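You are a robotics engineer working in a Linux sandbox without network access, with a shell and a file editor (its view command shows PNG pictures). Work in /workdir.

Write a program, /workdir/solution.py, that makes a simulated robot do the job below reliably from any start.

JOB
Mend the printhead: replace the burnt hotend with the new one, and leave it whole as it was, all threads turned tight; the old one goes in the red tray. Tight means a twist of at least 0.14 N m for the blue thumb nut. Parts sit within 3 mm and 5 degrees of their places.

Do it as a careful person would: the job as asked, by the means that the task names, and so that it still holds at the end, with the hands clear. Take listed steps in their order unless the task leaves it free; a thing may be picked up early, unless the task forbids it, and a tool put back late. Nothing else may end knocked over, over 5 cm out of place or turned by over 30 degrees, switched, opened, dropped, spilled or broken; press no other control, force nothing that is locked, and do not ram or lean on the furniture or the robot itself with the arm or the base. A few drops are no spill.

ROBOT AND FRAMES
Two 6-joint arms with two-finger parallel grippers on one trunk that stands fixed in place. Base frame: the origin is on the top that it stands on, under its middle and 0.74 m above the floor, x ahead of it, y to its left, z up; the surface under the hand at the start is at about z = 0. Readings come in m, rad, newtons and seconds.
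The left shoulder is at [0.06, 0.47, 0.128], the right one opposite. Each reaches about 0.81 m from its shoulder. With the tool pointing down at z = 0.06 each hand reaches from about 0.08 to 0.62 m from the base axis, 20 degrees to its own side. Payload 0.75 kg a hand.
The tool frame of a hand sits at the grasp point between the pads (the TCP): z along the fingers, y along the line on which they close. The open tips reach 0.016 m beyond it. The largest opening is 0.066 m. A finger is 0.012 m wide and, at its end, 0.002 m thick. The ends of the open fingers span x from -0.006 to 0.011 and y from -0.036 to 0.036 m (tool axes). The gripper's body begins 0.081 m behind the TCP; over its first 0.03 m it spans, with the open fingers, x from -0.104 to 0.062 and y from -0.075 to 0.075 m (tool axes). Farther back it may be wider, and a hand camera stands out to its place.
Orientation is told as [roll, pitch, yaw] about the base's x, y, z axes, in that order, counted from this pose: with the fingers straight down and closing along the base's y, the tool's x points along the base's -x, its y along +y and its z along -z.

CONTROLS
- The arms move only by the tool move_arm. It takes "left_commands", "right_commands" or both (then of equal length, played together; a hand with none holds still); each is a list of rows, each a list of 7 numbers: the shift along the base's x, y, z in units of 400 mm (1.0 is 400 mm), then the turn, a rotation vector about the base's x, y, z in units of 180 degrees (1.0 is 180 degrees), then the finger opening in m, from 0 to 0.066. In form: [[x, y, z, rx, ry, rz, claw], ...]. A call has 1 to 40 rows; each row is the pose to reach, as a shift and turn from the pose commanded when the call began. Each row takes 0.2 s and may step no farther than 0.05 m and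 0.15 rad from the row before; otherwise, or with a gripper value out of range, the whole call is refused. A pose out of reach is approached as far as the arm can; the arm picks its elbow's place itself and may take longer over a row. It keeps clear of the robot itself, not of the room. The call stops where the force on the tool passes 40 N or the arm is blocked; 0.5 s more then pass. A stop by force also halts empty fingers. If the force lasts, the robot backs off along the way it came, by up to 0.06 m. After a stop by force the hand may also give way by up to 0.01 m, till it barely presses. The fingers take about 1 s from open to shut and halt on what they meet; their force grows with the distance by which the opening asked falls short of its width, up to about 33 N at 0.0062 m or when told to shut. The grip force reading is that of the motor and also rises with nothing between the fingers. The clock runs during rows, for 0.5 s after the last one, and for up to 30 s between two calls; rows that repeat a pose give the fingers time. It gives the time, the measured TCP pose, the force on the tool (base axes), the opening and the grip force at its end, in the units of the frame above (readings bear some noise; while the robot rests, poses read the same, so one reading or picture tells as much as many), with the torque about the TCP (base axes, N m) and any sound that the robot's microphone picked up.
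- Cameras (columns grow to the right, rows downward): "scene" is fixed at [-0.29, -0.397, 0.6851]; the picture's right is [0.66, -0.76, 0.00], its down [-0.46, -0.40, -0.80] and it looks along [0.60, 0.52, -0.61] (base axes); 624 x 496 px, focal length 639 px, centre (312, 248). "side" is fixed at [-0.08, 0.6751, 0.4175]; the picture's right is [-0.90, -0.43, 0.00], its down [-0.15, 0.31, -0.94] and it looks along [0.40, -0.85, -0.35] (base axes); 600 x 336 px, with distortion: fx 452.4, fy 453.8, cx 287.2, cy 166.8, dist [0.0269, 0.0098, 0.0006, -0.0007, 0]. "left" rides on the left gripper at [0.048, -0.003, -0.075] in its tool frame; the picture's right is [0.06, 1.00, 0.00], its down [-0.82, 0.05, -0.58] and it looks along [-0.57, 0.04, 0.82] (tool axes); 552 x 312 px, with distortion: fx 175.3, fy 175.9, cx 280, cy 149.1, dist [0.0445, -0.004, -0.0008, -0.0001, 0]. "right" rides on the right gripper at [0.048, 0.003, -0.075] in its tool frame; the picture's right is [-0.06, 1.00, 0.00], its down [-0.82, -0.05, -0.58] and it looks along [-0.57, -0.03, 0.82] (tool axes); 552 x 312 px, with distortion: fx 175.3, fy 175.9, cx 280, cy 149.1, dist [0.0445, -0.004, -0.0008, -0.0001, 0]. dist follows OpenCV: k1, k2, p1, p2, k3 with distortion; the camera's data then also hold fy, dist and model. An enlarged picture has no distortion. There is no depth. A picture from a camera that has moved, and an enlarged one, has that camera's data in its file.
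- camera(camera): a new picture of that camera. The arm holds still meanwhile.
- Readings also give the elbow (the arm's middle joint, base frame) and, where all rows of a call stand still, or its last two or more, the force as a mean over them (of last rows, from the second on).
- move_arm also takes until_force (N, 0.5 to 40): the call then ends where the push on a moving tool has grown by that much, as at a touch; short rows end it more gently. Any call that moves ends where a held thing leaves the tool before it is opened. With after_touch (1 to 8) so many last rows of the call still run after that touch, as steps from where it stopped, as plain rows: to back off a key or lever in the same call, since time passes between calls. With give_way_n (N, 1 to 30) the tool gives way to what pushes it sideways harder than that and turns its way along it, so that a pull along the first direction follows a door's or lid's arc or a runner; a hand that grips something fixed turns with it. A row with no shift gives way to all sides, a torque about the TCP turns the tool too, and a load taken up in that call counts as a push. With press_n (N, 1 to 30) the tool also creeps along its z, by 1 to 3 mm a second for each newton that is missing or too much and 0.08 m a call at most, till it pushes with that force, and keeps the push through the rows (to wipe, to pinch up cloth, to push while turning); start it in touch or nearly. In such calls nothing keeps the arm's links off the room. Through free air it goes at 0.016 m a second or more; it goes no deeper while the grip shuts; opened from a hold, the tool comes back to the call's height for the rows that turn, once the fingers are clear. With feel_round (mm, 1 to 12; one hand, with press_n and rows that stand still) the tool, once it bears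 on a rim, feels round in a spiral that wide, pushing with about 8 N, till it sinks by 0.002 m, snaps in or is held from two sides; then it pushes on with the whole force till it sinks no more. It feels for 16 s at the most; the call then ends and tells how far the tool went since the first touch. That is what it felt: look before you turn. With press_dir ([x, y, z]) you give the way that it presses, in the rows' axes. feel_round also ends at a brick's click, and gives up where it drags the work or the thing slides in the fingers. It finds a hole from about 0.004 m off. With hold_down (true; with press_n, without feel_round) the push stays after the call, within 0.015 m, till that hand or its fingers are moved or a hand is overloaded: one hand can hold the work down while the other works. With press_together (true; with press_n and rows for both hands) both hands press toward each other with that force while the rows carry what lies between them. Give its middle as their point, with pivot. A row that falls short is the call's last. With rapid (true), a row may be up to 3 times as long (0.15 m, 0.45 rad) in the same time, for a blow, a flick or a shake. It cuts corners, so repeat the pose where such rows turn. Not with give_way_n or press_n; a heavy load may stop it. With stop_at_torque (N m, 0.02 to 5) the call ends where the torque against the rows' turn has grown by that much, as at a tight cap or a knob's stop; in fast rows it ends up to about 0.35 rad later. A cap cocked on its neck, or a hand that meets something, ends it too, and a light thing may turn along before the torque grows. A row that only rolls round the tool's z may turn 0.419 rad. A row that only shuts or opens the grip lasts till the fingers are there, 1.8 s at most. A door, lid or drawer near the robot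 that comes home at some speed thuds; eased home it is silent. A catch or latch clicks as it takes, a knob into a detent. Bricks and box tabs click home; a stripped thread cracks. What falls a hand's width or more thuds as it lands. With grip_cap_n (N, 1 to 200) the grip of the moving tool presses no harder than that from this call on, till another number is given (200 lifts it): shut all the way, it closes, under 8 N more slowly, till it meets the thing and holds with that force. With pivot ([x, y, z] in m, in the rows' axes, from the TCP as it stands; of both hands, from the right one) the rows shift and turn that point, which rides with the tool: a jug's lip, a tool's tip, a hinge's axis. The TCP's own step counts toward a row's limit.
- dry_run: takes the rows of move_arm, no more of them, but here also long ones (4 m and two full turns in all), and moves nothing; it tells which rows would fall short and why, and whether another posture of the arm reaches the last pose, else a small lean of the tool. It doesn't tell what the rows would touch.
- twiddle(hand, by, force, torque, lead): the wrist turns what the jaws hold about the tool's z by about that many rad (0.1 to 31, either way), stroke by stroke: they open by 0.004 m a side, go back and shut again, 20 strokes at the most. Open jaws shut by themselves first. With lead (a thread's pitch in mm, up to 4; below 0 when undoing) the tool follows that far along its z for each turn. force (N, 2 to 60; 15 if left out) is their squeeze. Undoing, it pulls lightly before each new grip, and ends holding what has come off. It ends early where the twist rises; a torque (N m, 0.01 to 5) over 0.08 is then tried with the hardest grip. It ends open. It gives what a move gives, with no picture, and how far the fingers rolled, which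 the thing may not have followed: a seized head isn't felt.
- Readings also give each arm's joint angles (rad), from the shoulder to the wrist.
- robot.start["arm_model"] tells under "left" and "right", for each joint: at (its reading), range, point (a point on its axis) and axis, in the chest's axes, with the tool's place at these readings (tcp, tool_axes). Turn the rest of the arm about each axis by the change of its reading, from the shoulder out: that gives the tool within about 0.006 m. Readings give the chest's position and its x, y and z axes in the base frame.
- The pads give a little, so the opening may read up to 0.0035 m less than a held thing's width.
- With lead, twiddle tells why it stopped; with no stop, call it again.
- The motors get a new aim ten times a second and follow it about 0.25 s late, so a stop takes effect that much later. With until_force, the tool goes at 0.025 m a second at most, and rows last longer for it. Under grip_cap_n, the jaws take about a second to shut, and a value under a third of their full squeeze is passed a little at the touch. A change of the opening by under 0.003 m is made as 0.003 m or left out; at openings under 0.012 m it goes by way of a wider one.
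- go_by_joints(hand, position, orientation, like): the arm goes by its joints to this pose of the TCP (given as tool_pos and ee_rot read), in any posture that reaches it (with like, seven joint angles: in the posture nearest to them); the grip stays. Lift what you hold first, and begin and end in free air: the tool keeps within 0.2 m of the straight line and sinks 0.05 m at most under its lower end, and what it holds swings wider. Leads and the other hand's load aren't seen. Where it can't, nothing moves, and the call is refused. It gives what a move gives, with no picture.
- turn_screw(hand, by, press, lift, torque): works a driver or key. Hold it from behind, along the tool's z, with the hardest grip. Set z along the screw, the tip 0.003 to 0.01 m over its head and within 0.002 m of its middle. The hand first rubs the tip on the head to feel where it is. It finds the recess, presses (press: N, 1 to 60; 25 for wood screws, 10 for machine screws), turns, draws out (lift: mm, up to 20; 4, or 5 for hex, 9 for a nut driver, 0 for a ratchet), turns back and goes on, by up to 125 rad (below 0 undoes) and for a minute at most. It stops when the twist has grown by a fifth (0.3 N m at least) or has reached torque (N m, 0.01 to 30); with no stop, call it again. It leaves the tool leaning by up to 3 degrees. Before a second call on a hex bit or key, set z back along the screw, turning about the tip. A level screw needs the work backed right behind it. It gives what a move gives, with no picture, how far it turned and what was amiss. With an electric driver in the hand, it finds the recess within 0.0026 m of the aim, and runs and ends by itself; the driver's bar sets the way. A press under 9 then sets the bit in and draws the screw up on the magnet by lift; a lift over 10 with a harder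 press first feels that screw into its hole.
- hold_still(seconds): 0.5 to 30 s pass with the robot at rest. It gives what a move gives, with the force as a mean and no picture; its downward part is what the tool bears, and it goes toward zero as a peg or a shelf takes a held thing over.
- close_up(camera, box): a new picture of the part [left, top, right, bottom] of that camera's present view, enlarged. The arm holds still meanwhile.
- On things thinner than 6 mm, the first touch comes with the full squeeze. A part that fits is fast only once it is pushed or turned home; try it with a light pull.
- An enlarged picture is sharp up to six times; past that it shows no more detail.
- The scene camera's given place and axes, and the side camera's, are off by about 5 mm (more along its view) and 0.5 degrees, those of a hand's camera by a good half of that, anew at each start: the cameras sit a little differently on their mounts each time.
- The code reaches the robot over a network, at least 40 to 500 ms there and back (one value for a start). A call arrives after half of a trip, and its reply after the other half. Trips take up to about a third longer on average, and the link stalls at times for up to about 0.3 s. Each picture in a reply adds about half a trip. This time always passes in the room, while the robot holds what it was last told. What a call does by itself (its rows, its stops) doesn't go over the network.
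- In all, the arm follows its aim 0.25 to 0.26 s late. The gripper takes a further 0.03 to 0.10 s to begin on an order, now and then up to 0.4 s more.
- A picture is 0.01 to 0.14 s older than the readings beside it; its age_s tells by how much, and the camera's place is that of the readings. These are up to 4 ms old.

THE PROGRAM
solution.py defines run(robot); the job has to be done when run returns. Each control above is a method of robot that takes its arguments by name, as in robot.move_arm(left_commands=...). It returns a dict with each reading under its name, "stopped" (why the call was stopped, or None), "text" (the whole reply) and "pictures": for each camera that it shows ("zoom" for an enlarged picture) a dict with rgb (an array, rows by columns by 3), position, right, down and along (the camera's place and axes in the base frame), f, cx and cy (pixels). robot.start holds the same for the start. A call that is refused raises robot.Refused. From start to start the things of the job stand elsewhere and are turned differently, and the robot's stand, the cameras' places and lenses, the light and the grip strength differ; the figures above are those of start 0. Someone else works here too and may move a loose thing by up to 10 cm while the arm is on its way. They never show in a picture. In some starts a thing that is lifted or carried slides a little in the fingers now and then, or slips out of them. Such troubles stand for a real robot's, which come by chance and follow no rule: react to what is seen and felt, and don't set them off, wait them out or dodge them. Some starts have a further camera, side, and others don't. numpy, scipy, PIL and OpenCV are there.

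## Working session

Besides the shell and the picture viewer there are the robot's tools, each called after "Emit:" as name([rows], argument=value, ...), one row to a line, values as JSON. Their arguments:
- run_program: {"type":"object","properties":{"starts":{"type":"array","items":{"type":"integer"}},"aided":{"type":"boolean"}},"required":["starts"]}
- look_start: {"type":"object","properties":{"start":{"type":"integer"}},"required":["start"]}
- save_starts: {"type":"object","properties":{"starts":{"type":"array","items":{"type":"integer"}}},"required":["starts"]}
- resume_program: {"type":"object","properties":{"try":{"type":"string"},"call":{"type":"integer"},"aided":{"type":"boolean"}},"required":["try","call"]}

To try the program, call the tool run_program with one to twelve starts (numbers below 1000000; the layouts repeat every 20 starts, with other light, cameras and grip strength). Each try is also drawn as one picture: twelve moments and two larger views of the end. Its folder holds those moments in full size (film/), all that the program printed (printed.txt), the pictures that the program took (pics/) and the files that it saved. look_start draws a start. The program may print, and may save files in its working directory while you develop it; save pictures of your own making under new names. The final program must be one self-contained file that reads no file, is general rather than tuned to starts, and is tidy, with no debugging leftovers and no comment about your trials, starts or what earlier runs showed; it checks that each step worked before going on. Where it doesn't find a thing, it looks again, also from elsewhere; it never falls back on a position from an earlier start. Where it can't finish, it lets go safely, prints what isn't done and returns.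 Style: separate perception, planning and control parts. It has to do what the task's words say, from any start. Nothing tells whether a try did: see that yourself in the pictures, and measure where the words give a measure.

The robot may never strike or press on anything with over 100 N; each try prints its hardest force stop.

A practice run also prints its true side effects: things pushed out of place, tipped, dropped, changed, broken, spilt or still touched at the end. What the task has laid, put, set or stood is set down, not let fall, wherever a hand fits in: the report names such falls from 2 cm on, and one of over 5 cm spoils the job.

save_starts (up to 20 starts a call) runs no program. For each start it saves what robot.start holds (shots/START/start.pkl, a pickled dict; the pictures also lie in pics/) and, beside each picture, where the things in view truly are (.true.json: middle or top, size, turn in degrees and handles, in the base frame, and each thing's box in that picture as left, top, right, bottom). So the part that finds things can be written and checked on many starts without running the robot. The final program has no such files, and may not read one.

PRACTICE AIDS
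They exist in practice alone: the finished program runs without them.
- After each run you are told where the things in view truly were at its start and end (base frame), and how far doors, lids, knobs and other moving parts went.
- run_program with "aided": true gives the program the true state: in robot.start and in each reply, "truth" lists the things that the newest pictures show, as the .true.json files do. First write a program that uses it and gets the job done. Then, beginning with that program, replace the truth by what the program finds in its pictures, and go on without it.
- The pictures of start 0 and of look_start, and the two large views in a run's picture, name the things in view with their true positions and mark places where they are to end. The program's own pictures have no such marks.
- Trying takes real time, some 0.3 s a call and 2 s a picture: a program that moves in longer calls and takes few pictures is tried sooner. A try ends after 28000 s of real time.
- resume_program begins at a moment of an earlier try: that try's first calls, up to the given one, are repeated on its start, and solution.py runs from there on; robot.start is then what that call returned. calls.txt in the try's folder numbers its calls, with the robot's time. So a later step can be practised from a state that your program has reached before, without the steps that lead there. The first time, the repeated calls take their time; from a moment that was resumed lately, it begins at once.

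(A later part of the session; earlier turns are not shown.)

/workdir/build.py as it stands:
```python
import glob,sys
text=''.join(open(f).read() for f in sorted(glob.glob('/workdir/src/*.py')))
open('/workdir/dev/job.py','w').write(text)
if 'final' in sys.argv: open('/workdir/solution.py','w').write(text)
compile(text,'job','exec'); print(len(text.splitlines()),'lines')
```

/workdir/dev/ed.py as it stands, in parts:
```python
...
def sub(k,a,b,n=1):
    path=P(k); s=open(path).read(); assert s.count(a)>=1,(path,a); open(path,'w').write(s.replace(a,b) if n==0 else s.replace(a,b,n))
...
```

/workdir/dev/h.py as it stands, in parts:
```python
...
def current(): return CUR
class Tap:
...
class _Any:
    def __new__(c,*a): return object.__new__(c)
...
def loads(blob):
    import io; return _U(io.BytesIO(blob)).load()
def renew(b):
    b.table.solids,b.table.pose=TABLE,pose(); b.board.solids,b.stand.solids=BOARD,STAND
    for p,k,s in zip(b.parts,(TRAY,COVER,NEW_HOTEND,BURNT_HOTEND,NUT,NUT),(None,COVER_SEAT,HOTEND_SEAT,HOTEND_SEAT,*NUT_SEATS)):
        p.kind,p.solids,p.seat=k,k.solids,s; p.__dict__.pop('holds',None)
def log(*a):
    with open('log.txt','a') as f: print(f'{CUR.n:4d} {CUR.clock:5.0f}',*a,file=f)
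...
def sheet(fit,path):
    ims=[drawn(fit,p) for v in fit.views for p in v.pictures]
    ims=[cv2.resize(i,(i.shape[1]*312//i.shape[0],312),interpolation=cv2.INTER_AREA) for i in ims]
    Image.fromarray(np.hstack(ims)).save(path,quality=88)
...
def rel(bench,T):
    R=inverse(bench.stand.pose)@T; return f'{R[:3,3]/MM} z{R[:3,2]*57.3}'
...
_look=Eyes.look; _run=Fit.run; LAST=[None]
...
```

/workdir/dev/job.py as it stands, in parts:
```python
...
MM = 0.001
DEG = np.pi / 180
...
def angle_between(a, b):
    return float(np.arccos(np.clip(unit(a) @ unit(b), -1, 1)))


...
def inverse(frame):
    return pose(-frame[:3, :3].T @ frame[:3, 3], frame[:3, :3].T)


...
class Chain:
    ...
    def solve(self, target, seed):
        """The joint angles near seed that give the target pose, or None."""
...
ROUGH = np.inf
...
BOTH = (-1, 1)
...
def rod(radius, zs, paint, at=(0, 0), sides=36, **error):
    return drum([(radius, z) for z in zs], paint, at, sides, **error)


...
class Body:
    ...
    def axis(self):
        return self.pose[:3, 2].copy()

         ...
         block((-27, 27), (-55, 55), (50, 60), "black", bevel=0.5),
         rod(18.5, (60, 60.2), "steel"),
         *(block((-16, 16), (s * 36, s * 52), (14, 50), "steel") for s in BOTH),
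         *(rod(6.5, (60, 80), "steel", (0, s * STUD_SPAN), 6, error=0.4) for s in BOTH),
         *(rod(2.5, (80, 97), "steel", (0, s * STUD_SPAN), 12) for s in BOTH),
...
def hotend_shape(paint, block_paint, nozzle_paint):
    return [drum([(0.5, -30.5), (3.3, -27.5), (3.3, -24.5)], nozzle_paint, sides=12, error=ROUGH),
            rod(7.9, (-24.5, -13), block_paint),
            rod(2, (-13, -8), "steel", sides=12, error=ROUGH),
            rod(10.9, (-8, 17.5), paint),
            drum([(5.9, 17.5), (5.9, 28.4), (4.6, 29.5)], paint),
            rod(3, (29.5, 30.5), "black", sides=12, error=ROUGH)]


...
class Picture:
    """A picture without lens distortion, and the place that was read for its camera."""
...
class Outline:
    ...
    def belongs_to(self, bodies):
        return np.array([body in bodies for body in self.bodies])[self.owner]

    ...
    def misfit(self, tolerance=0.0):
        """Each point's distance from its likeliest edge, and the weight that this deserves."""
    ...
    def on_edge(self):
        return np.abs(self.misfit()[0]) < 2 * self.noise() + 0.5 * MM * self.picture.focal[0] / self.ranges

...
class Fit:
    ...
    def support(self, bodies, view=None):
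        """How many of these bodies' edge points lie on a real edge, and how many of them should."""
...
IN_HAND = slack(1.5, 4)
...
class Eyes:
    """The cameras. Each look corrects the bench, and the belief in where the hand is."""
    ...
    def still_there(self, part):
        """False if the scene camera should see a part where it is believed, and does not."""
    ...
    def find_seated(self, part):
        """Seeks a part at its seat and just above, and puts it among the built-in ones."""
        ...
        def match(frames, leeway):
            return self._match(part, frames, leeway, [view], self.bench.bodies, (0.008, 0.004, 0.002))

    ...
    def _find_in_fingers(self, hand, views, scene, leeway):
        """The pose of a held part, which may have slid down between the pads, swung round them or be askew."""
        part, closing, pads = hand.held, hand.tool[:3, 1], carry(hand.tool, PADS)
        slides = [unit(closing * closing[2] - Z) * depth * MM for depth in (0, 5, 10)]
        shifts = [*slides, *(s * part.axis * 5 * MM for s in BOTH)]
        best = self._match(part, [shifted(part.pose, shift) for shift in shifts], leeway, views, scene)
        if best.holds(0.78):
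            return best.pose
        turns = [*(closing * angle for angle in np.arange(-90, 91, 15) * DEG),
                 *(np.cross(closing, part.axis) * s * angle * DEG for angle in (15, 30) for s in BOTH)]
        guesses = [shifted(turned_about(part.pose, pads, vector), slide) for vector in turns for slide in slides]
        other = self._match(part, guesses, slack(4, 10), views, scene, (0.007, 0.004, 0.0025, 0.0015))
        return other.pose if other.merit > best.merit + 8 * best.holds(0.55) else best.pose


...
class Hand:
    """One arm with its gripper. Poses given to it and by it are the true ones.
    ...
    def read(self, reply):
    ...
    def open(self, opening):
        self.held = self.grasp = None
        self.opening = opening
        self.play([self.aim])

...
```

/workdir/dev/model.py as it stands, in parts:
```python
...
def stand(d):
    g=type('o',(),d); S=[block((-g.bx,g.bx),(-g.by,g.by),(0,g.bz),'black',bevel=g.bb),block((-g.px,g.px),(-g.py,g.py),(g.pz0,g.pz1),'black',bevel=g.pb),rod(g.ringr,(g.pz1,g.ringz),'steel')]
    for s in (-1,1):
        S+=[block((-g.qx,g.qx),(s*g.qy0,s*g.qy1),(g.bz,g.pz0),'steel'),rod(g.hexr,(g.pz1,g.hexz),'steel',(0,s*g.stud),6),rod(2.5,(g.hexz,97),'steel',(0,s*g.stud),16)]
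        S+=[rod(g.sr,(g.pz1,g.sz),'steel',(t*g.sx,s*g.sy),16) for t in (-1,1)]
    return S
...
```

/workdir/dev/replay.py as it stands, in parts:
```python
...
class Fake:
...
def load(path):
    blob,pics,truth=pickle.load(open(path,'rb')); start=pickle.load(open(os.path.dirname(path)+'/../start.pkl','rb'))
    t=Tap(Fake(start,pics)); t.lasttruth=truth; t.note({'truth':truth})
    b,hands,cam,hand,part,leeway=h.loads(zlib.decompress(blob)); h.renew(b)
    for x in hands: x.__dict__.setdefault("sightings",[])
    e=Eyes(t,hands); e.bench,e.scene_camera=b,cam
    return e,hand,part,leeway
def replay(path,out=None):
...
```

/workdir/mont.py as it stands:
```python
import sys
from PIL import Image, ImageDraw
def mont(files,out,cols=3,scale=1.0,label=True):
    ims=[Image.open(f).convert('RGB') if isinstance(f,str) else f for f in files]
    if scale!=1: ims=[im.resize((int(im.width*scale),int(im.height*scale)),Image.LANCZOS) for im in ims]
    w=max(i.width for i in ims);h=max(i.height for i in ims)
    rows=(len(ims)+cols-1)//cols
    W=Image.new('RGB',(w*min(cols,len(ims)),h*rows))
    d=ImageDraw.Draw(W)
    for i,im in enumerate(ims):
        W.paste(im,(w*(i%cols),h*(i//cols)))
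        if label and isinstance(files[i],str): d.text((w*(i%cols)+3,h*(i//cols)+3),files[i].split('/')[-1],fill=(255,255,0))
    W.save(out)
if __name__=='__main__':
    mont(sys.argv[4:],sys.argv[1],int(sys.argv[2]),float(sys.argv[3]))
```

```bash
cd /workdir; cat > dev/t60.py <<'E'
"""replay the pictures of unaided 037_start304 while the hotend is over the seat"""
import sys,glob,json; sys.path.insert(0,'/workdir/dev')
import h; from h import *
import replay
D='/workdir/runs/037_start304'
pics=sorted(glob.glob(D+'/pics/*.png'),key=lambda p:int(os.path.basename(p).split('_')[0]))[4:]
pc=[c for c in (l.split() for l in open(D+'/calls.txt')) if c[3] in('camera','close_up')]
def data(p): return {**json.load(open(p[:-4]+'.json')),'rgb':np.asarray(Image.open(p).convert('RGB'))}
def go(t0,t1,verbose=True):
    e,hand,part,leeway=replay.load('/workdir/runs/038_start304/looks/0379.pkl'); b=e.bench
    start=e.robot.start; H=Hand.__new__(Hand); m0=None
    raw=Hand(e.robot,'left').mount
    out=[]
    for i,(c,p) in enumerate(zip(pc,pics)):
        if t0<=float(c[1])<=t1 and p.endswith('left.png') and pics[i+2].endswith('zoom.png'):
            d=[data(q) for q in pics[i:i+3]]
            e.robot.r.q=[{'left':d[0]},{'zoom':d[1]},{'zoom':d[2]}]
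            tool=Picture(d[0]).read_pose@inverse(raw); hand.joints=hand.chain.solve(tool,hand.joints); part.pose=hand.tool@hand.grasp
            bad=''
            try: h._look(e,hand,part,IN_HAND)
            except Trouble as x: bad=str(x)
            f=h.LAST[0]; out.append(hand.grasp)
            if verbose: print(c[1],f.support([b.board,b.stand],f.views[0]),[f.support([part],v) for v in f.views],rel(b,part.pose)[:-7],'grasp',hand.grasp[:3,3]/MM,hand.grasp[:3,2]*57.3,bad,flush=True)
            sheet(f,f'/workdir/view/q{c[1]}.jpg')
    return out
if __name__=='__main__':
    go(540,675); print(); go(841,1024)
E
export OMP_NUM_THREADS=1 OPENBLAS_NUM_THREADS=1; python3 dev/t60.py | sed -E 's/ +/ /g; s/\[ /[/g'
```

```text
540.4 (367, 377) [(71, 71), (0, 0)] [-1. 1.4 114.3] z[0.2 0. grasp [-3.5 0. 15.7] [40.3 -0. -40.7] 
543.4 (399, 425) [(72, 74), (0, 0)] [-0.2 0.7 98.8] z[0.1 0. grasp [-3.4 0. 15.6] [40.2 0. -40.8] 
546.1 (385, 433) [(73, 75), (0, 0)] [0.8 1.2 88.1] z[-0.1 0. grasp [-3.4 0. 15.5] [40.2 -0. -40.8] 
552.4 (379, 427) [(72, 76), (0, 0)] [-0.4 0.5 88.5] z[-0.1 2. grasp [-3. -0. 15.1] [39.2 -0. -41.8] 
561.8 (381, 422) [(76, 76), (0, 0)] [0.1 -0.9 88.6] z[-0.1 -0. grasp [-3.5 0. 15.6] [40.4 -0. -40.6] 
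572.8 (371, 425) [(73, 74), (0, 0)] [1.3 -2.6 84.5] z[-0.4 0. grasp [-3.5 0.1 15.7] [40.4 0. -40.6] 
577.5 (374, 442) [(68, 73), (0, 0)] [0.2 -1.4 81.1] z[-0.2 0. grasp [-3.3 0. 15.3] [40.2 0. -40.8] 
580.2 (381, 441) [(66, 68), (0, 0)] [1.3 -2.9 79. ] z[-0.4 0. grasp [-3.8 0. 16. ] [40.7 0. -40.3] 
589.5 (351, 422) [(67, 72), (0, 0)] [-0.7 1.4 68.4] z[0.2 -0. grasp [-3.6 0. 15.7] [40.5 -0. -40.5] 
594.8 (367, 435) [(66, 76), (0, 0)] [-0.3 -0.1 70.5] z[0. 1. grasp [-3.1 -0. 15.1] [39.7 -0. -41.3] 
605.7 (342, 423) [(48, 55), (0, 0)] [-0.4 1.4 66.9] z[-0.3 1. grasp [-2.5 0.2 13.9] [39.1 -0. -41.9] 
610.4 (349, 419) [(40, 54), (0, 0)] [-0.1 0.3 65.9] z[0. -0. grasp [-2.5 0.2 13.9] [39. -0. -41.9] 
615.1 (342, 421) [(48, 51), (0, 0)] [-0. 0.7 66. ] z[-0.1 -3. grasp [-2.7 0.1 13.9] [39.5 -0. -41.5] 
619.1 (345, 352) [(64, 69), (0, 0)] [-2.9 1.5 146.8] z[-0.2 -4. grasp [-3.2 -0. 15.2] [40. -0. -41.1] 
625.1 (372, 393) [(65, 68), (17, 25)] [-3.2 -0.9 116.2] z[-1.3 -2. grasp [-3.8 0.1 16.4] [40.4 -0. -40.6] 
627.9 (370, 405) [(67, 68), (18, 18)] [-2.3 -1.6 99.7] z[0.1 -0. grasp [-4. 0. 16.6] [40.8 0. -40.2] 
630.9 (375, 426) [(73, 73), (7, 10)] [-0.2 -0.7 89.3] z[-0.2 0. grasp [-3.8 0. 16. ] [40.7 -0. -40.3] 
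639.3 (369, 426) [(69, 69), (14, 14)] [-0.5 0.5 88.4] z[0.3 0. grasp [-3.9 0.1 16.5] [40.7 -0. -40.4] 
642.2 (360, 429) [(70, 73), (14, 14)] [0.6 -0.2 81.2] z[-0.1 -0. grasp [-4. 0.1 16.5] [40.7 0. -40.3] 
645.0 (354, 431) [(70, 72), (11, 17)] [0.8 -1.8 76.8] z[-0.6 -0. grasp [-4.4 -0. 17.1] [41.4 0. -39.6] 
654.3 (347, 424) [(63, 69), (8, 13)] [0.4 -0. 71.2] z[-0.3 -0. grasp [-4.1 0. 16.9] [40.9 -0. -40.2] 
657.2 (352, 427) [(64, 70), (14, 19)] [0.2 -0.9 70.1] z[0.1 0. grasp [-4.1 0.1 17. ] [40.9 -0. -40.1] 
661.9 (340, 421) [(45, 52), (8, 8)] [0.3 -0.6 67.7] z[0.1 0. grasp [-3.9 0.1 16.4] [40.7 -0. -40.3] 
666.7 (334, 417) [(45, 56), (10, 10)] [0.3 -0.5 68. ] z[0.2 0. grasp [-3.7 0.1 16.1] [40.7 -0. -40.4] 
674.2 (249, 252) [(55, 64), (29, 30)] [-1.4 -0.7 140.3] z[0.3 0. grasp [-4.2 0. 16.8] [41.1 -0. -40. ] 

841.7 (370, 382) [(84, 84), (0, 0)] [0.9 2. 116.7] z[0.3 1. grasp [-3.3 -0. 14.9] [39.2 -0. -41.8] 
844.7 (378, 413) [(76, 77), (0, 0)] [0.4 0.9 97.5] z[0.2 1. grasp [-3.7 -0. 15.6] [39.6 -0. -41.4] 
847.2 (387, 438) [(75, 75), (0, 0)] [2.5 2.4 87.8] z[-0.4 0. grasp [-3.7 0. 15.8] [39.6 0. -41.4] 
853.5 (380, 429) [(71, 72), (0, 0)] [-0.3 0.2 89.2] z[0. 1. grasp [-3.7 -0. 15.7] [39.6 0. -41.4] 
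856.4 (393, 438) [(73, 75), (0, 0)] [0.1 -0.2 85.3] z[-0.3 0. grasp [-3.7 -0. 15.7] [39.7 0. -41.3] 
861.0 (399, 446) [(76, 79), (0, 0)] [-1.6 1.2 81.9] z[0. 1. grasp [-3.5 -0. 15.5] [39.2 -0. -41.8] 
863.6 (352, 444) [(73, 78), (0, 0)] [-0.5 0.9 74.8] z[-0.2 1. grasp [-3.4 0. 15. ] [39.3 -0. -41.7] 
870.8 (376, 443) [(67, 78), (0, 0)] [-0. -0.1 74.4] z[0.4 3. grasp [-3. 0.1 14.4] [38.7 -0. -42.3] 
880.1 (365, 421) [(68, 73), (0, 0)] [-1.2 0. 69.3] z[-0.4 -0. grasp [-4.1 0. 15.8] [40.8 -0. -40.2] 
885.9 (372, 429) [(69, 84), (0, 0)] [0.1 -0.5 70. ] z[-0.7 2. grasp [-3.3 -0. 15. ] [39. 0. -42.] 
890.6 (350, 414) [(91, 96), (0, 0)] [-0. 2.9 72.6] z[-0.5 5. grasp [0.1 -0.3 7.9] [35.8 -0. -44.8] 
895.3 (349, 412) [(95, 96), (0, 0)] [0.2 2.7 73. ] z[-0.1 3. grasp [-0. -0. 7.5] [36.4 -0. -44.2] 
900.0 (355, 416) [(95, 97), (0, 0)] [0.2 2.7 73.2] z[-0.2 3. grasp [0. 0. 7.3] [36.5 -0. -44.2] 
902.3 (351, 418) [(93, 94), (0, 0)] [0.1 2.7 73.4] z[-0.4 3. grasp [-0.3 0. 7.7] [37.1 -0. -43.7] 
906.5 (303, 307) [(78, 84), (0, 0)] [-2.3 1.7 155.2] z[-0.5 4. grasp [-1. -0.1 10.8] [36.4 -0. -44.3] 
912.5 (353, 373) [(65, 72), (11, 24)] [-3. -2.4 121.9] z[-0.8 -0. grasp [-2.8 0.1 13.9] [38.6 -0. -42.3] 
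915.5 (370, 409) [(67, 67), (11, 12)] [-3. -2.7 94.8] z[-1.7 -4. grasp [-4.6 0.1 16.7] [41.1 -0. -40. ] 
918.2 (349, 413) [(71, 72), (14, 14)] [-2.4 -1.7 86.6] z[-0. -0. grasp [-4.6 0.1 16.9] [41. -0. -40.] 
921.4 (360, 423) [(69, 69), (15, 15)] [0.3 0.3 87.6] z[0.3 -0. grasp [-4.6 0.1 16.9] [40.9 0. -40.1] 
924.1 (351, 424) [(68, 71), (13, 13)] [1.1 -0.8 81.1] z[-0. -0. grasp [-4.7 0.1 17. ] [41.1 -0. -39.9] 
928.1 (249, 251) [(66, 71), (36, 36)] [-0.6 -0.8 149.7] z[0.3 -0. grasp [-4.8 0.1 17.2] [41.2 -0. -39.8] 
934.0 (338, 348) [(63, 66), (0, 0)] [1.4 -0. 122.7] z[-0.3 0. grasp [-4.4 -0. 16.4] [40.9 -0. -40.2] 
937.2 (394, 420) [(69, 71), (0, 0)] [0.8 -0.2 98. ] z[0.2 0. grasp [-4.4 0. 16.5] [40.8 -0. -40.2] 
939.9 (381, 429) [(70, 72), (0, 0)] [1.3 0.4 88.1] z[0. 0. grasp [-4.3 0.1 16.3] [40.7 0. -40.3] 
943.0 (387, 430) [(69, 71), (0, 0)] [0.6 0.2 88.3] z[0.2 0. grasp [-4. 0. 16.] [40.4 0. -40.6] 
945.7 (388, 444) [(71, 72), (0, 0)] [0.3 0.9 79.9] z[0.1 -0. grasp [-4.2 0.1 16.2] [40.7 0. -40.3] 
948.4 (374, 440) [(74, 75), (0, 0)] [-0.3 1.2 71.3] z[0.1 0. grasp [-3.8 0.1 15.4] [40.1 -0. -40.9] 
952.7 (371, 427) [(76, 80), (0, 0)] [-0.4 0.3 71.5] z[-0.6 1. grasp [-3.3 0. 14.6] [39.3 -0. -41.7] 
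962.0 (360, 418) [(64, 72), (0, 0)] [-0.6 1.4 68.6] z[-0.6 -0. grasp [-3.6 0.1 14.4] [40.6 -0. -40.5] 
965.6 (345, 420) [(48, 56), (0, 0)] [0.1 0.7 66.4] z[0.2 3. grasp [-2.7 0.1 13.5] [38.4 -0. -42.5] 
970.1 (343, 414) [(50, 67), (0, 0)] [0.2 0.2 67.2] z[0.2 1. grasp [-2.4 0.1 13.4] [37.7 -0. -43.2] 
974.4 (317, 326) [(57, 61), (0, 0)] [-0.4 -1.5 147.2] z[0.3 -3. grasp [-4.1 -0. 15.9] [40.7 -0. -40.4] 
980.4 (350, 374) [(62, 67), (13, 25)] [-2. -2.9 118.2] z[-0.8 -2. grasp [-3.8 -0. 15.7] [40.2 -0. -40.8] 
983.1 (367, 401) [(68, 71), (17, 17)] [-1.4 -1.2 98.4] z[0. 0. grasp [-4.8 0.1 17.1] [41.3 0. -39.7] 
985.8 (369, 418) [(72, 73), (14, 14)] [-1.1 -1.7 89.2] z[-0. 0. grasp [-5. 0.1 17.3] [41.4 -0. -39.6] 
991.0 (378, 428) [(68, 68), (14, 14)] [0. 0.2 88.4] z[0. 0. grasp [-4.7 0.1 17. ] [41.2 -0. -39.8] 
993.8 (355, 422) [(68, 72), (14, 14)] [0.5 -0. 80.8] z[0.2 -0. grasp [-4.7 0.1 17. ] [41.2 -0. -39.8] 
996.5 (339, 408) [(71, 74), (10, 12)] [0.5 -1.1 76.4] z[0.4 0. grasp [-4.9 0.1 17.2] [41.3 -0. -39.7] 
1003.8 (341, 417) [(71, 73), (12, 15)] [0.5 -0.7 71. ] z[0.3 0. grasp [-4.7 0.1 17.2] [41. -0. -40.] 
1006.7 (340, 419) [(61, 73), (10, 16)] [0.5 -0.5 68.3] z[0. 0. grasp [-4.4 0. 16.4] [41.1 -0. -40. ] 
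1011.4 (337, 418) [(79, 85), (10, 15)] [0.5 -0.1 70.9] z[0.9 3. grasp [-2.9 -0. 14.3] [38.5 -0. -42.5] 
1016.2 (322, 411) [(57, 66), (0, 0)] [0.3 -0. 67.2] z[0.4 1. grasp [-2.4 -0. 13.8] [37.4 0. -43.4] 
1021.0 (323, 412) [(63, 68), (0, 7)] [0.2 -0.1 67.9] z[0.5 1. grasp [-2.1 -0. 13.3] [36.9 -0. -43.8] 
1023.1 (330, 413) [(61, 63), (1, 2)] [-0.4 0.7 67.3] z[-1.1 -3. grasp [-3.1 0.2 13.7] [39.9 -0. -41.1] 
```

```bash
cd /workdir; python3 - <<'E'
from PIL import Image
from mont import mont
ims=[]
for t in ['589.5','605.7','615.1','666.7','890.6','970.1']:
    im=Image.open(f'view/q{t}.jpg'); x0=552+276
    ims.append(im.crop((x0-110,50,x0+110,270)).resize((520,520),Image.LANCZOS))
mont(ims,'view/a.png',3,1.0)
E
```

```text
(no output)
```

View /workdir/view/a.png

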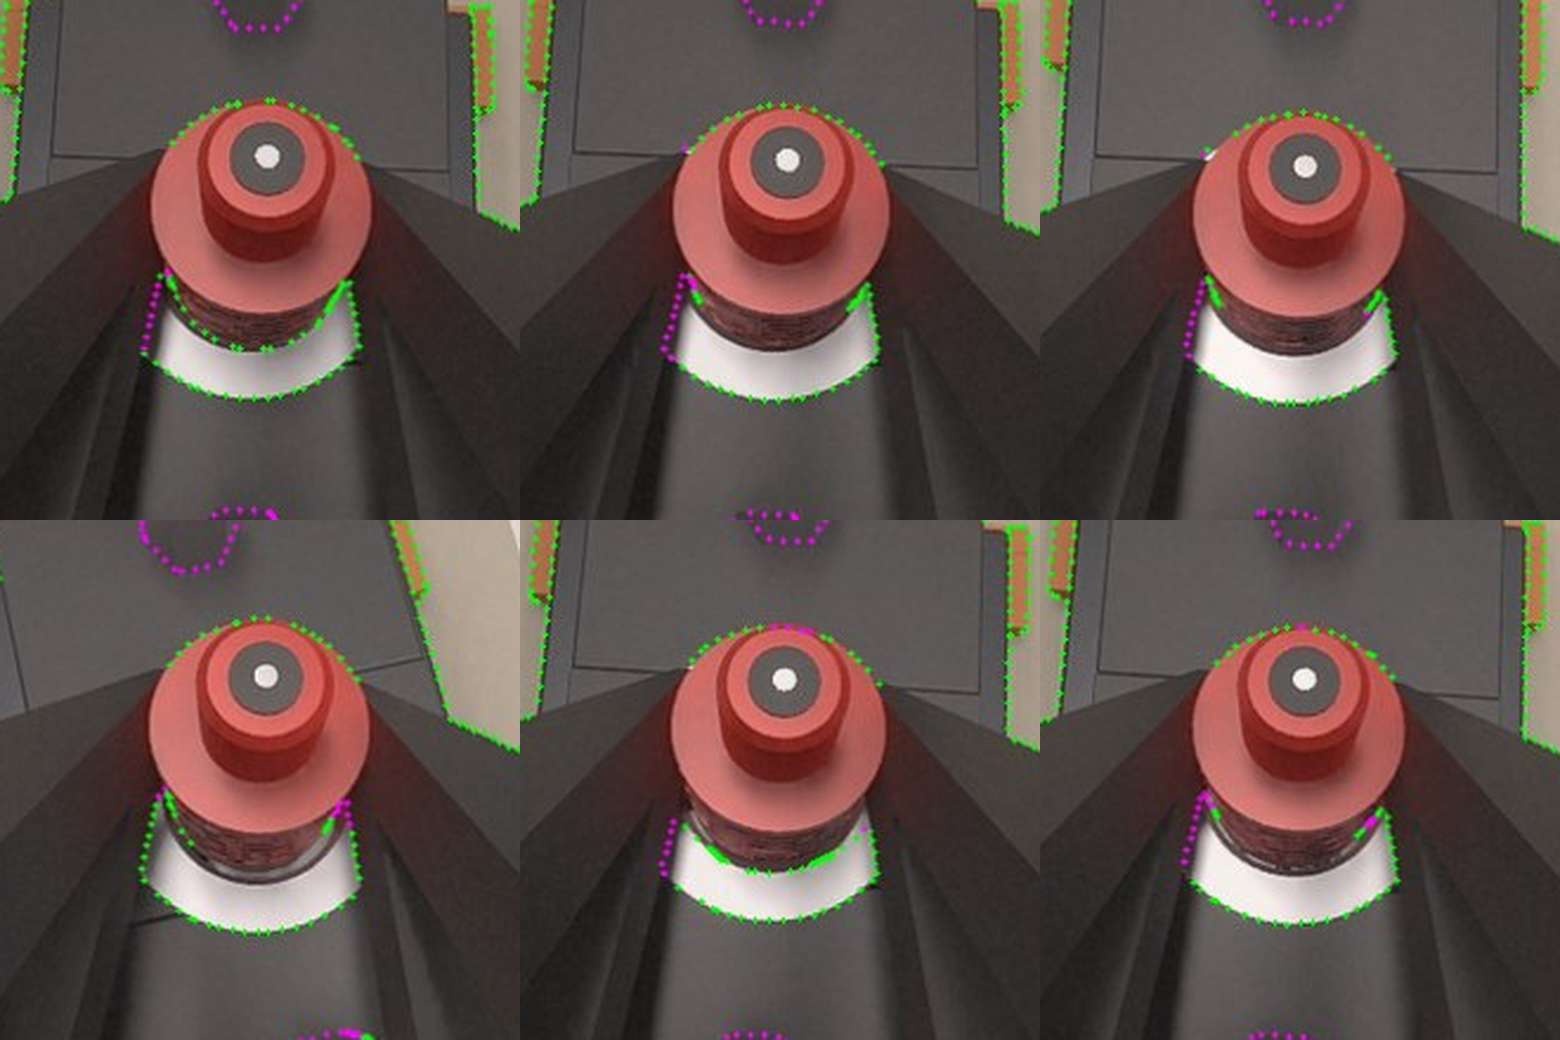

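```bash
cd /workdir; python3 - <<'E'
import glob,re
# all logged looks at a held hotend near / in the socket
out=[]
for f in sorted(glob.glob('runs/03[4568]_*/log.txt')):
    d=f[:-8]
    for l in open(f):
        m=re.match(r'\s*(\d+)\s+\d+ look .*\| (new|burnt) hotend .* at \[(.*?)\]',l)
        if m:
            p=list(map(float,m.group(3).split()))
            if abs(p[0])<5 and abs(p[1])<5 and p[2]<92: out.append(f'{d}/looks/{int(m.group(1)):04d}.pkl')
import os
out=[o for o in out if os.path.exists(o)]
open('/tmp/seat_looks.txt','w').write('\n'.join(out)); print(len(out))
E
cat > dev/t61.py <<'E'
"""t61.py variant : one-step error of logged looks at a hotend near the socket"""
import sys; sys.path.insert(0,'/workdir/dev')
import h; from h import *
import replay
def one(path):
    e,hand,part,leeway=replay.load(path); b=e.bench; bad=0; held=part is hand.held; p0=part.position
    try: h._look(e,hand,part,leeway)
    except Trouble: bad=1
    f=h.LAST[0]; T=[t for t in CURt().lasttruth if t['name']==part.name]
    z=T[0]['centre'][2] if T else np.nan
    return (path,part.name,held,bad,(z-0.012)/MM+0.5,(part.position-b.stand.position)[2]/MM,(p0-b.stand.position)[2]/MM,[f.support([part],v) for v in f.views],f.support([b.board,b.stand],f.views[0]))
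CURt=h.current
if __name__=='__main__':
    from multiprocessing import Pool
    paths=['/workdir/'+p for p in open('/tmp/seat_looks.txt').read().split()]
    with Pool(2) as Q: R=Q.map(one,paths,8)
    pickle.dump(R,open(f'/tmp/seat_{sys.argv[1]}.pkl','wb'))
E
export OMP_NUM_THREADS=1 OPENBLAS_NUM_THREADS=1; time python3 dev/t61.py base
```

```text
321
real	1m43.798s
user	3m18.825s
sys	0m1.368s
```

```bash
cd /workdir; cat > dev/t62.py <<'E'
import pickle,sys,numpy as np
for v in sys.argv[1:]:
    R=pickle.load(open(f'/tmp/seat_{v}.pkl','rb')); print('==',v)
    for name in ('new hotend','burnt hotend'):
        for held in (True,False):
            for lo,hi in ((0,66),(66,74),(74,100)):
                for twice in (True,False):
                    r=[x for x in R if x[1]==name and x[2]==held and lo<=x[4]<hi and (len(x[7])>1 and x[7][1][1]>15)==twice]
                    if r:
                        e=np.array([x[5]-x[4] for x in r]); print(f'{name[:5]} held={held:d} z{lo}-{hi} twice={twice:d} n={len(r)} bad={sum(x[3] for x in r)} mean {e.mean():.2f} sd {e.std():.2f} min {e.min():.1f} max {e.max():.1f} share {np.mean([sum(s[0] for s in x[7])/max(1,sum(s[1] for s in x[7])) for x in r]):.2f} bench {np.mean([x[8][0]/x[8][1] for x in r]):.3f}')
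E
python3 dev/t62.py base
```

```text
== base
new h held=1 z0-66 twice=1 n=45 bad=0 mean 0.06 sd 0.42 min -0.9 max 1.3 share 0.93 bench 0.865
new h held=1 z0-66 twice=0 n=19 bad=0 mean 0.07 sd 0.75 min -1.6 max 1.1 share 0.87 bench 0.869
new h held=1 z66-74 twice=1 n=47 bad=0 mean -0.11 sd 0.39 min -1.1 max 0.6 share 0.95 bench 0.875
new h held=1 z66-74 twice=0 n=15 bad=0 mean 0.17 sd 1.04 min -3.3 max 1.2 share 0.90 bench 0.882
new h held=1 z74-100 twice=1 n=74 bad=0 mean -0.15 sd 0.33 min -0.8 max 0.7 share 0.97 bench 0.923
new h held=1 z74-100 twice=0 n=29 bad=0 mean -0.47 sd 1.37 min -4.1 max 1.0 share 0.96 bench 0.918
new h held=0 z0-66 twice=1 n=17 bad=0 mean 0.32 sd 0.09 min 0.1 max 0.5 share 0.97 bench 0.895
new h held=0 z0-66 twice=0 n=13 bad=0 mean 0.32 sd 0.54 min -0.9 max 1.3 share 0.95 bench 0.896
burnt held=0 z0-66 twice=1 n=40 bad=0 mean 0.20 sd 0.13 min -0.0 max 0.5 share 1.56 bench 0.883
burnt held=0 z0-66 twice=0 n=22 bad=0 mean 0.39 sd 0.19 min 0.1 max 0.7 share 1.52 bench 0.886
```

```bash
cd /workdir; cat > dev/t63.py <<'E'
import sys; sys.path.insert(0,'/workdir/dev')
import h; from h import *
import t60
g=t60.go(540,675,False); print(' '.join(f'{x[2,3]/MM:.1f}' for x in g))
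g=t60.go(841,1024,False); print(' '.join(f'{x[2,3]/MM:.1f}' for x in g))
E
export OMP_NUM_THREADS=1 OPENBLAS_NUM_THREADS=1
sed -i 's/            sheet(f,f.*$/            if verbose: sheet(f,f"\/workdir\/view\/q{c[1]}.jpg")/' dev/t60.py
cd dev; cat ed.py; python3 - <<'E'
from ed import *
sub('50','''        shifts = [*slides, *(s * part.axis * 5 * MM for s in BOTH)]
''','''        shifts = [*slides, *(s * part.axis * 5 * MM for s in BOTH if s * part.axis[2] < 0.5)]
''')
E
cd ..; python3 build.py; python3 dev/t63.py
```

```text
import os; os.chdir('/workdir')
import glob
def P(k): return glob.glob(f'/workdir/src/{k}*.py')[0] if k.isdigit() else k
def sub(k,a,b,n=1):
    path=P(k); s=open(path).read(); assert s.count(a)>=1,(path,a); open(path,'w').write(s.replace(a,b) if n==0 else s.replace(a,b,n))
def between(k,a,b,new):
    path=P(k); s=open(path).read(); i=s.index(a); j=s.index(b,i) if b else len(s); open(path,'w').write(s[:i]+new+s[j:])
2088 lines
15.7 15.9 15.7 15.7 15.7 15.7 15.5 16.1 15.9 15.6 15.3 13.7 13.5 13.3 14.1 13.7 13.2 13.3 13.4 12.5 12.5 13.0 13.1 13.1 12.0
14.9 16.0 16.4 16.5 16.2 16.5 16.7 16.8 16.3 14.0 14.1 13.4 13.4 13.6 13.3 13.6 13.6 16.9 16.9 17.0 17.2 16.7 16.5 16.3 16.2 16.1 15.8 16.1 10.8 10.9 11.9 11.7 11.8 11.8 12.2 12.2 13.3 13.2 12.9 12.8 13.0 13.2 13.1 13.0
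```

```bash
cd /workdir; export OMP_NUM_THREADS=1 OPENBLAS_NUM_THREADS=1; python3 - <<'E'
import glob
from PIL import Image
import numpy as np
from mont import mont
fs=['runs/037_start304/pics/'+n for n in []]
import json,os
pics=sorted(glob.glob('runs/037_start304/pics/*.png'),key=lambda p:int(os.path.basename(p).split('_')[0]))[4:]
pc=[c for c in (l.split() for l in open('runs/037_start304/calls.txt')) if c[3] in('camera','close_up')]
ims=[]
for t,k in (('627.9',2),('625.1',2),('674.2',1),('619.1',1)):
    i=[j for j,c in enumerate(pc) if c[1]==t][0]; im=Image.open(pics[i+k]).convert('RGB'); w,h=im.size
    ims.append(im.crop(((w-h)//2,0,(w+h)//2,h)).resize((500,500),Image.LANCZOS))
mont(ims,'view/a.png',4,0.8)
E
python3 dev/t60.py | sed -E 's/ +/ /g; s/\[ /[/g' | sed -n '9,20p'
```

```text
589.5 (351, 422) [(67, 73), (0, 0)] [-0.7 1.3 68.2] z[0.1 -0. grasp [-3.7 0.1 15.9] [40.7 -0. -40.3] 
594.8 (366, 435) [(56, 73), (0, 0)] [-0.3 -0.3 70. ] z[0. 1. grasp [-3.3 -0. 15.6] [39.8 0. -41.3] 
605.7 (341, 422) [(51, 58), (0, 0)] [-0.3 0.9 65.4] z[-0.3 0. grasp [-3.2 0.1 15.3] [39.9 -0. -41.1] 
610.4 (349, 419) [(88, 95), (0, 0)] [-0.2 -4.5 70.6] z[0.4 22. grasp [4.2 0.2 13.7] [18.6 -0. -54.2] 
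615.1 (343, 421) [(85, 92), (0, 0)] [0. -4.3 70.7] z[0.2 20. grasp [4.2 -0. 13.5] [18.5 -0. -54.2] 
619.1 (342, 348) [(76, 87), (0, 0)] [-3.2 -3.3 153.4] z[0.5 22. grasp [4.7 0.1 13.3] [17. -0. -54.7] 
625.1 (371, 393) [(88, 94), (0, 18)] [-4.5 -4.9 123.1] z[5.7 21. grasp [4. 0.3 14.1] [18.6 -0. -54.2] 
627.9 (369, 404) [(90, 100), (1, 21)] [-3.2 -5. 107.4] z[7.3 24. grasp [4.1 -0.1 13.7] [18.5 -0. -54.2] 
630.9 (373, 423) [(92, 96), (0, 15)] [-1.2 -4.2 97. ] z[7. 24. grasp [4.3 -0. 13.2] [18.4 -0. -54.2] 
639.3 (369, 425) [(88, 92), (2, 16)] [-1.3 -2.8 96.5] z[7.4 24. grasp [4.3 -0. 13.3] [18.5 -0. -54.2] 
642.2 (359, 428) [(95, 100), (2, 18)] [-0.2 -3.6 89.2] z[7.2 24. grasp [4.2 -0. 13.4] [18.4 -0. -54.3] 
645.0 (354, 430) [(91, 99), (6, 22)] [-0. -4.6 86.4] z[7. 25. grasp [4.6 -0. 12.5] [18.4 -0. -54.3] 
```

View /workdir/view/a.png

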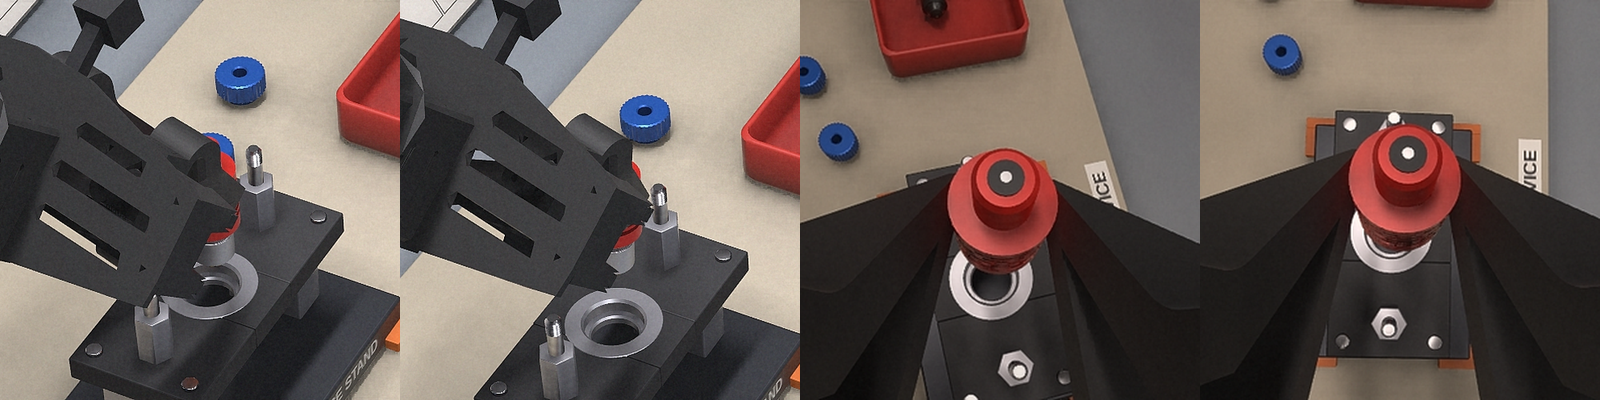

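```bash
cd /workdir; export OMP_NUM_THREADS=1 OPENBLAS_NUM_THREADS=1; cp src_037/*.py src/; cat > dev/t63.py <<'E'
import sys; sys.path.insert(0,'/workdir/dev')
import h; from h import *
import t60
def one(a):
    g=t60.go(*a,False); ax=np.array([.71,0,-.70])
    return ' '.join(f'{(x[:3,3]/MM-[-4.7,0,17.2])@ax:.1f}'+(f'/{angle_between(x[:3,2],ax)/DEG:.0f}d' if angle_between(x[:3,2],ax)>3*DEG else '') for x in g)
if __name__=='__main__':
    from multiprocessing import Pool
    with Pool(2) as Q: print(*Q.map(one,[(540,675),(841,1024)]),sep='\n')
E
python3 build.py >/dev/null; echo base; python3 dev/t63.py
cd dev; python3 - <<'E'
from ed import *
sub('30','''rod(3, (29.5, 30.5), "black", sides=12, error=ROUGH)]''','''rod(3.1, (29.5, 30), "black", sides=20)]''')
E
cd ..; python3 build.py >/dev/null; echo disc; python3 dev/t63.py
cd dev; python3 - <<'E'
from ed import *
sub('30','''         rod(18.5, (60, 60.2), "steel"),
''','''         rod(18.5, (60, 60.2), "steel"),
         rod(12.3, (60.2, 60.3), "black", sides=20, error=ROUGH),
''')
E
cd ..; python3 build.py >/dev/null; echo disc+bore; python3 dev/t63.py
```

```text
base
1.9 2.0 2.1 2.7 2.0 1.9 2.3 1.5 1.8 2.6 3.8 3.8 3.7 2.4 1.2 0.9 1.5 1.0 1.0 0.3 0.7 0.6 1.1 1.5 0.6
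2.6 1.9 1.7 1.7 1.8 2.0 2.4 3.2 1.4 2.6 10.0/7d 10.1/6d 10.3/6d 9.8/5d 7.1/6d 3.6/3d 0.4 0.3 0.3 0.2 -0.1 0.8 0.7 0.9 1.3 1.0 2.0 2.8 2.8 4.0/3d 4.3/4d 1.4 1.7 -0.1 -0.2 0.1 0.2 -0.1 -0.0 0.8 3.3/3d 4.0/5d 4.6/5d 3.5
disc
4.1 4.0 3.2 2.3 2.1 2.0 2.2 2.2 2.2 2.3 2.5 2.7 2.7 2.0 1.4 1.2 1.7 1.2 1.2 1.6 1.9 1.4 1.8 1.6 0.9
1.0 1.2 1.1 1.3 1.4 1.3 1.3 1.1 1.6 1.8 2.1 2.0 1.8 1.8 1.5 0.2 0.5 0.4 0.4 0.3 0.1 0.9 1.2 1.1 1.3 1.2 1.6 1.6 2.0 2.0 2.1 1.6 0.3 0.2 0.6 0.3 0.4 0.7 0.3 1.0 1.0 0.9 1.2 2.3
disc+bore
1.6 1.7 2.0 2.0 2.0 2.0 2.2 2.0 1.9 2.2 2.2 2.2 1.9 1.4 1.3 1.2 1.7 1.4 1.2 1.6 1.3 1.2 1.7 1.6 0.8
1.0 1.2 1.1 1.3 1.3 1.3 1.1 1.2 1.5 1.4 1.5 1.5 1.5 1.6 1.5 0.2 0.4 0.4 0.5 0.5 0.1 0.9 0.9 1.1 1.1 1.2 1.0 1.2 1.0 1.2 1.0 0.9 0.2 0.4 1.2 0.3 0.3 0.3 0.3 0.7 1.2 1.0 1.3 1.5
```

```bash
cd /workdir; export OMP_NUM_THREADS=1 OPENBLAS_NUM_THREADS=1; cat > dev/t64.py <<'E'
import sys; sys.path.insert(0,'/workdir/dev')
import h; from h import *
import replay
def one(path):
    e,hand,part,leeway=replay.load(path)
    try: h._look(e,hand,part,leeway)
    except Trouble: return []
    f=h.LAST[0]; out=[]
    if f.support([part],f.views[1])[1]<25: return []
    for o in f.outlines:
        if o.view is f.views[0] and o.picture is o.view.pictures[-1]:
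            m=o.belongs_to([part])&o.on_edge(); g=o.misfit()[0]*o.ranges/o.picture.focal[0]/MM*np.where(o.sides[:,0]==o.paint,1,-1)
            out+=[(part.name,round(np.hypot(*l[:2])/MM),round(l[2]/MM) if round(l[2]/MM*2)/2 in (17.5,-8,28.5,29.5,30,30.5,-24.5,-13) else 99,x) for l,x in zip(o.local[m],g[m])]
    return out
if __name__=='__main__':
    from multiprocessing import Pool
    paths=['/workdir/'+p for p in open('/tmp/seat_looks.txt').read().split()][::2]
    with Pool(2) as Q: R=sum(Q.map(one,paths,8),[])
    for k in sorted({r[:3] for r in R}):
        v=[r[3] for r in R if r[:3]==k]
        if len(v)>20: print(k,len(v),f'{np.median(v):.3f} {np.std(v):.2f}')
E
python3 dev/t64.py; python3 dev/t61.py db; python3 dev/t62.py db
```

```text
('burnt hotend', 3, 30) 345 0.011 0.10
('burnt hotend', 6, 28) 185 -0.061 0.18
('burnt hotend', 11, 18) 407 0.010 0.12
('burnt hotend', 11, 99) 274 0.057 0.28
('new hotend', 3, 30) 1316 0.080 0.13
('new hotend', 6, 28) 755 0.019 0.09
('new hotend', 6, 99) 38 0.096 0.23
('new hotend', 8, -24) 83 -0.014 0.23
('new hotend', 11, -8) 716 0.097 0.26
('new hotend', 11, 18) 844 0.049 0.09
('new hotend', 11, 99) 826 0.019 0.26
== db
new h held=1 z0-66 twice=1 n=51 bad=0 mean 0.07 sd 0.39 min -0.8 max 1.7 share 0.95 bench 0.865
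new h held=1 z0-66 twice=0 n=13 bad=0 mean 0.10 sd 0.63 min -1.1 max 1.0 share 0.91 bench 0.871
new h held=1 z66-74 twice=1 n=53 bad=0 mean -0.05 sd 0.43 min -1.0 max 0.9 share 0.96 bench 0.875
new h held=1 z66-74 twice=0 n=9 bad=0 mean 0.31 sd 0.61 min -0.8 max 1.2 share 0.93 bench 0.883
new h held=1 z74-100 twice=1 n=76 bad=0 mean -0.10 sd 0.33 min -0.8 max 0.6 share 0.93 bench 0.923
new h held=1 z74-100 twice=0 n=27 bad=0 mean 0.10 sd 0.77 min -1.8 max 1.6 share 0.96 bench 0.919
new h held=0 z0-66 twice=1 n=17 bad=0 mean 0.27 sd 0.08 min 0.1 max 0.4 share 0.98 bench 0.895
new h held=0 z0-66 twice=0 n=13 bad=0 mean 0.37 sd 0.49 min -0.8 max 1.2 share 0.95 bench 0.895
burnt held=0 z0-66 twice=1 n=44 bad=0 mean 0.22 sd 0.14 min 0.0 max 0.5 share 1.29 bench 0.882
burnt held=0 z0-66 twice=0 n=18 bad=0 mean 0.28 sd 0.14 min 0.1 max 0.5 share 1.30 bench 0.889
```

```bash
cd /workdir; export OMP_NUM_THREADS=1 OPENBLAS_NUM_THREADS=1; cd dev; python3 - <<'E'
from ed import *
sub('30','''rod(3.1, (29.5, 30), "black", sides=20)]''','''rod(3.15, (29.5, 30.5), "black", sides=20)]''')
sub('30','''rod(10.9, (-8, 17.5), paint)''','''rod(10.95, (-8, 17.5), paint)''')
E
cd ..; python3 build.py >/dev/null; python3 dev/t63.py; python3 dev/t61.py db2; python3 dev/t62.py db2; python3 dev/t64.py
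```

```text
1.4 1.6 1.5 1.6 1.5 1.7 1.8 1.8 1.8 1.5 1.6 1.5 1.1 1.1 1.4 1.2 1.5 1.3 1.0 1.3 0.9 1.3 1.6 1.7 0.8
0.6 0.6 0.5 0.8 0.7 0.5 0.8 0.6 0.5 0.8 0.5 0.4 0.2 0.2 0.2 0.2 0.5 0.4 0.4 0.4 0.1 0.5 0.6 0.5 0.8 0.9 0.6 0.7 0.5 0.4 0.3 0.5 0.3 0.2 0.9 0.3 0.3 0.3 0.1 0.6 0.6 0.4 -0.0 -0.2
== db2
new h held=1 z0-66 twice=1 n=51 bad=0 mean -0.13 sd 0.32 min -1.0 max 0.3 share 0.95 bench 0.865
new h held=1 z0-66 twice=0 n=13 bad=0 mean -0.11 sd 0.61 min -1.2 max 0.7 share 0.92 bench 0.871
new h held=1 z66-74 twice=1 n=53 bad=0 mean -0.19 sd 0.40 min -1.2 max 0.6 share 0.96 bench 0.875
new h held=1 z66-74 twice=0 n=9 bad=0 mean 0.20 sd 0.55 min -0.7 max 0.9 share 0.94 bench 0.883
new h held=1 z74-100 twice=1 n=76 bad=0 mean -0.17 sd 0.32 min -0.9 max 0.5 share 0.94 bench 0.924
new h held=1 z74-100 twice=0 n=27 bad=0 mean -0.16 sd 0.71 min -2.1 max 1.0 share 0.96 bench 0.916
new h held=0 z0-66 twice=1 n=17 bad=0 mean 0.16 sd 0.09 min -0.0 max 0.4 share 0.98 bench 0.895
new h held=0 z0-66 twice=0 n=13 bad=0 mean 0.13 sd 0.43 min -0.7 max 1.1 share 0.96 bench 0.895
burnt held=0 z0-66 twice=1 n=44 bad=0 mean 0.01 sd 0.14 min -0.2 max 0.3 share 1.30 bench 0.883
burnt held=0 z0-66 twice=0 n=18 bad=0 mean 0.02 sd 0.12 min -0.2 max 0.2 share 1.29 bench 0.888
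('burnt hotend', 3, 30) 334 -0.050 0.13
('burnt hotend', 6, 28) 159 0.058 0.16
('burnt hotend', 11, 18) 386 0.020 0.11
('burnt hotend', 11, 99) 245 0.016 0.27
('new hotend', 3, 30) 1429 -0.011 0.18
('new hotend', 6, 28) 745 0.064 0.08
('new hotend', 6, 99) 41 0.093 0.20
('new hotend', 8, -24) 78 -0.032 0.19
('new hotend', 11, -8) 698 0.048 0.25
('new hotend', 11, 18) 796 0.046 0.10
('new hotend', 11, 99) 833 -0.021 0.27
```

```bash
cd /workdir; export OMP_NUM_THREADS=1 OPENBLAS_NUM_THREADS=1; python3 - <<'E'
import glob,re,os,pickle,zlib,sys
seat=set(open('/tmp/seat_looks.txt').read().split()); out=[]
for f in sorted(glob.glob('runs/03[4568]_*/log.txt')):
    d=f[:-8]; mine=[]
    for l in open(f):
        m=re.match(r'\s*(\d+)\s+\d+ look .*\| (new|burnt) hotend ',l)
        if m: mine.append(f'{d}/looks/{int(m.group(1)):04d}.pkl')
    out+=[o for o in mine if os.path.exists(o) and o not in seat][:30]
open('/tmp/other_looks.txt','w').write('\n'.join(out)); print(len(out))
print(len(glob.glob('runs/03[4568]_*/finds/*still_there.pkl')),len(glob.glob('runs/03[4568]_*/finds/*find_seated.pkl')))
E
cat > dev/t65.py <<'E'
"""t65.py tag : logged hotend looks, still_there and find_seated against the truth"""
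import sys,glob; sys.path.insert(0,'/workdir/dev')
import h; from h import *
import replay,refind
def truth(name):
    T=[t for t in h.current().lasttruth or [] if t['name']==name]
    return np.array(T[0]['centre']) if T else np.full(3,np.nan)
def look(path):
    e,hand,part,leeway=replay.load(path); b=e.bench; bad=0
    try: h._look(e,hand,part,leeway)
    except Trouble: bad=1
    f=h.LAST[0]; return (path,part.name,bad,part.position/MM,truth(part.name)/MM,part.axis,f.support([part]))
def seek(path):
    blob,pics,tr=pickle.load(open(path,'rb'))
    b,hands,cam,refuted,name,a=h.loads(zlib.decompress(blob))
    if 'hotend' not in a[0].name: return None
    start=pickle.load(open(os.path.dirname(path)+'/../start.pkl','rb')); t=Tap(replay.Fake(start,pics)); t.lasttruth=tr; h.renew(b)
    e=Eyes(t,hands); e.bench,e.scene_camera=b,cam; M=[]; m=e._match
    def match(*x): r=m(*x); M.append(r[:2]); return r
    e._match=match
    try: r=getattr(e,name)(*a)
    except IndexError: return None
    return (path,a[0].name,bool(r),M)
if __name__=='__main__':
    from multiprocessing import Pool
    paths=['/workdir/'+p for p in open('/tmp/other_looks.txt').read().split()]
    S=[p for d in sorted(glob.glob('/workdir/runs/03[4568]_*')) for k in('still_there','find_seated') for p in sorted(glob.glob(f'{d}/finds/*{k}.pkl'))[:60]]
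    with Pool(2) as Q: R=Q.map(look,paths,8); F=list(filter(None,Q.map(seek,S,8)))
    pickle.dump((R,F),open(f'/tmp/other_{sys.argv[1]}.pkl','wb'))
E
cp -r src src_039; time python3 dev/t65.py new
```

```text
553
2302 151
real	3m28.590s
user	6m42.913s
sys	0m3.111s
```

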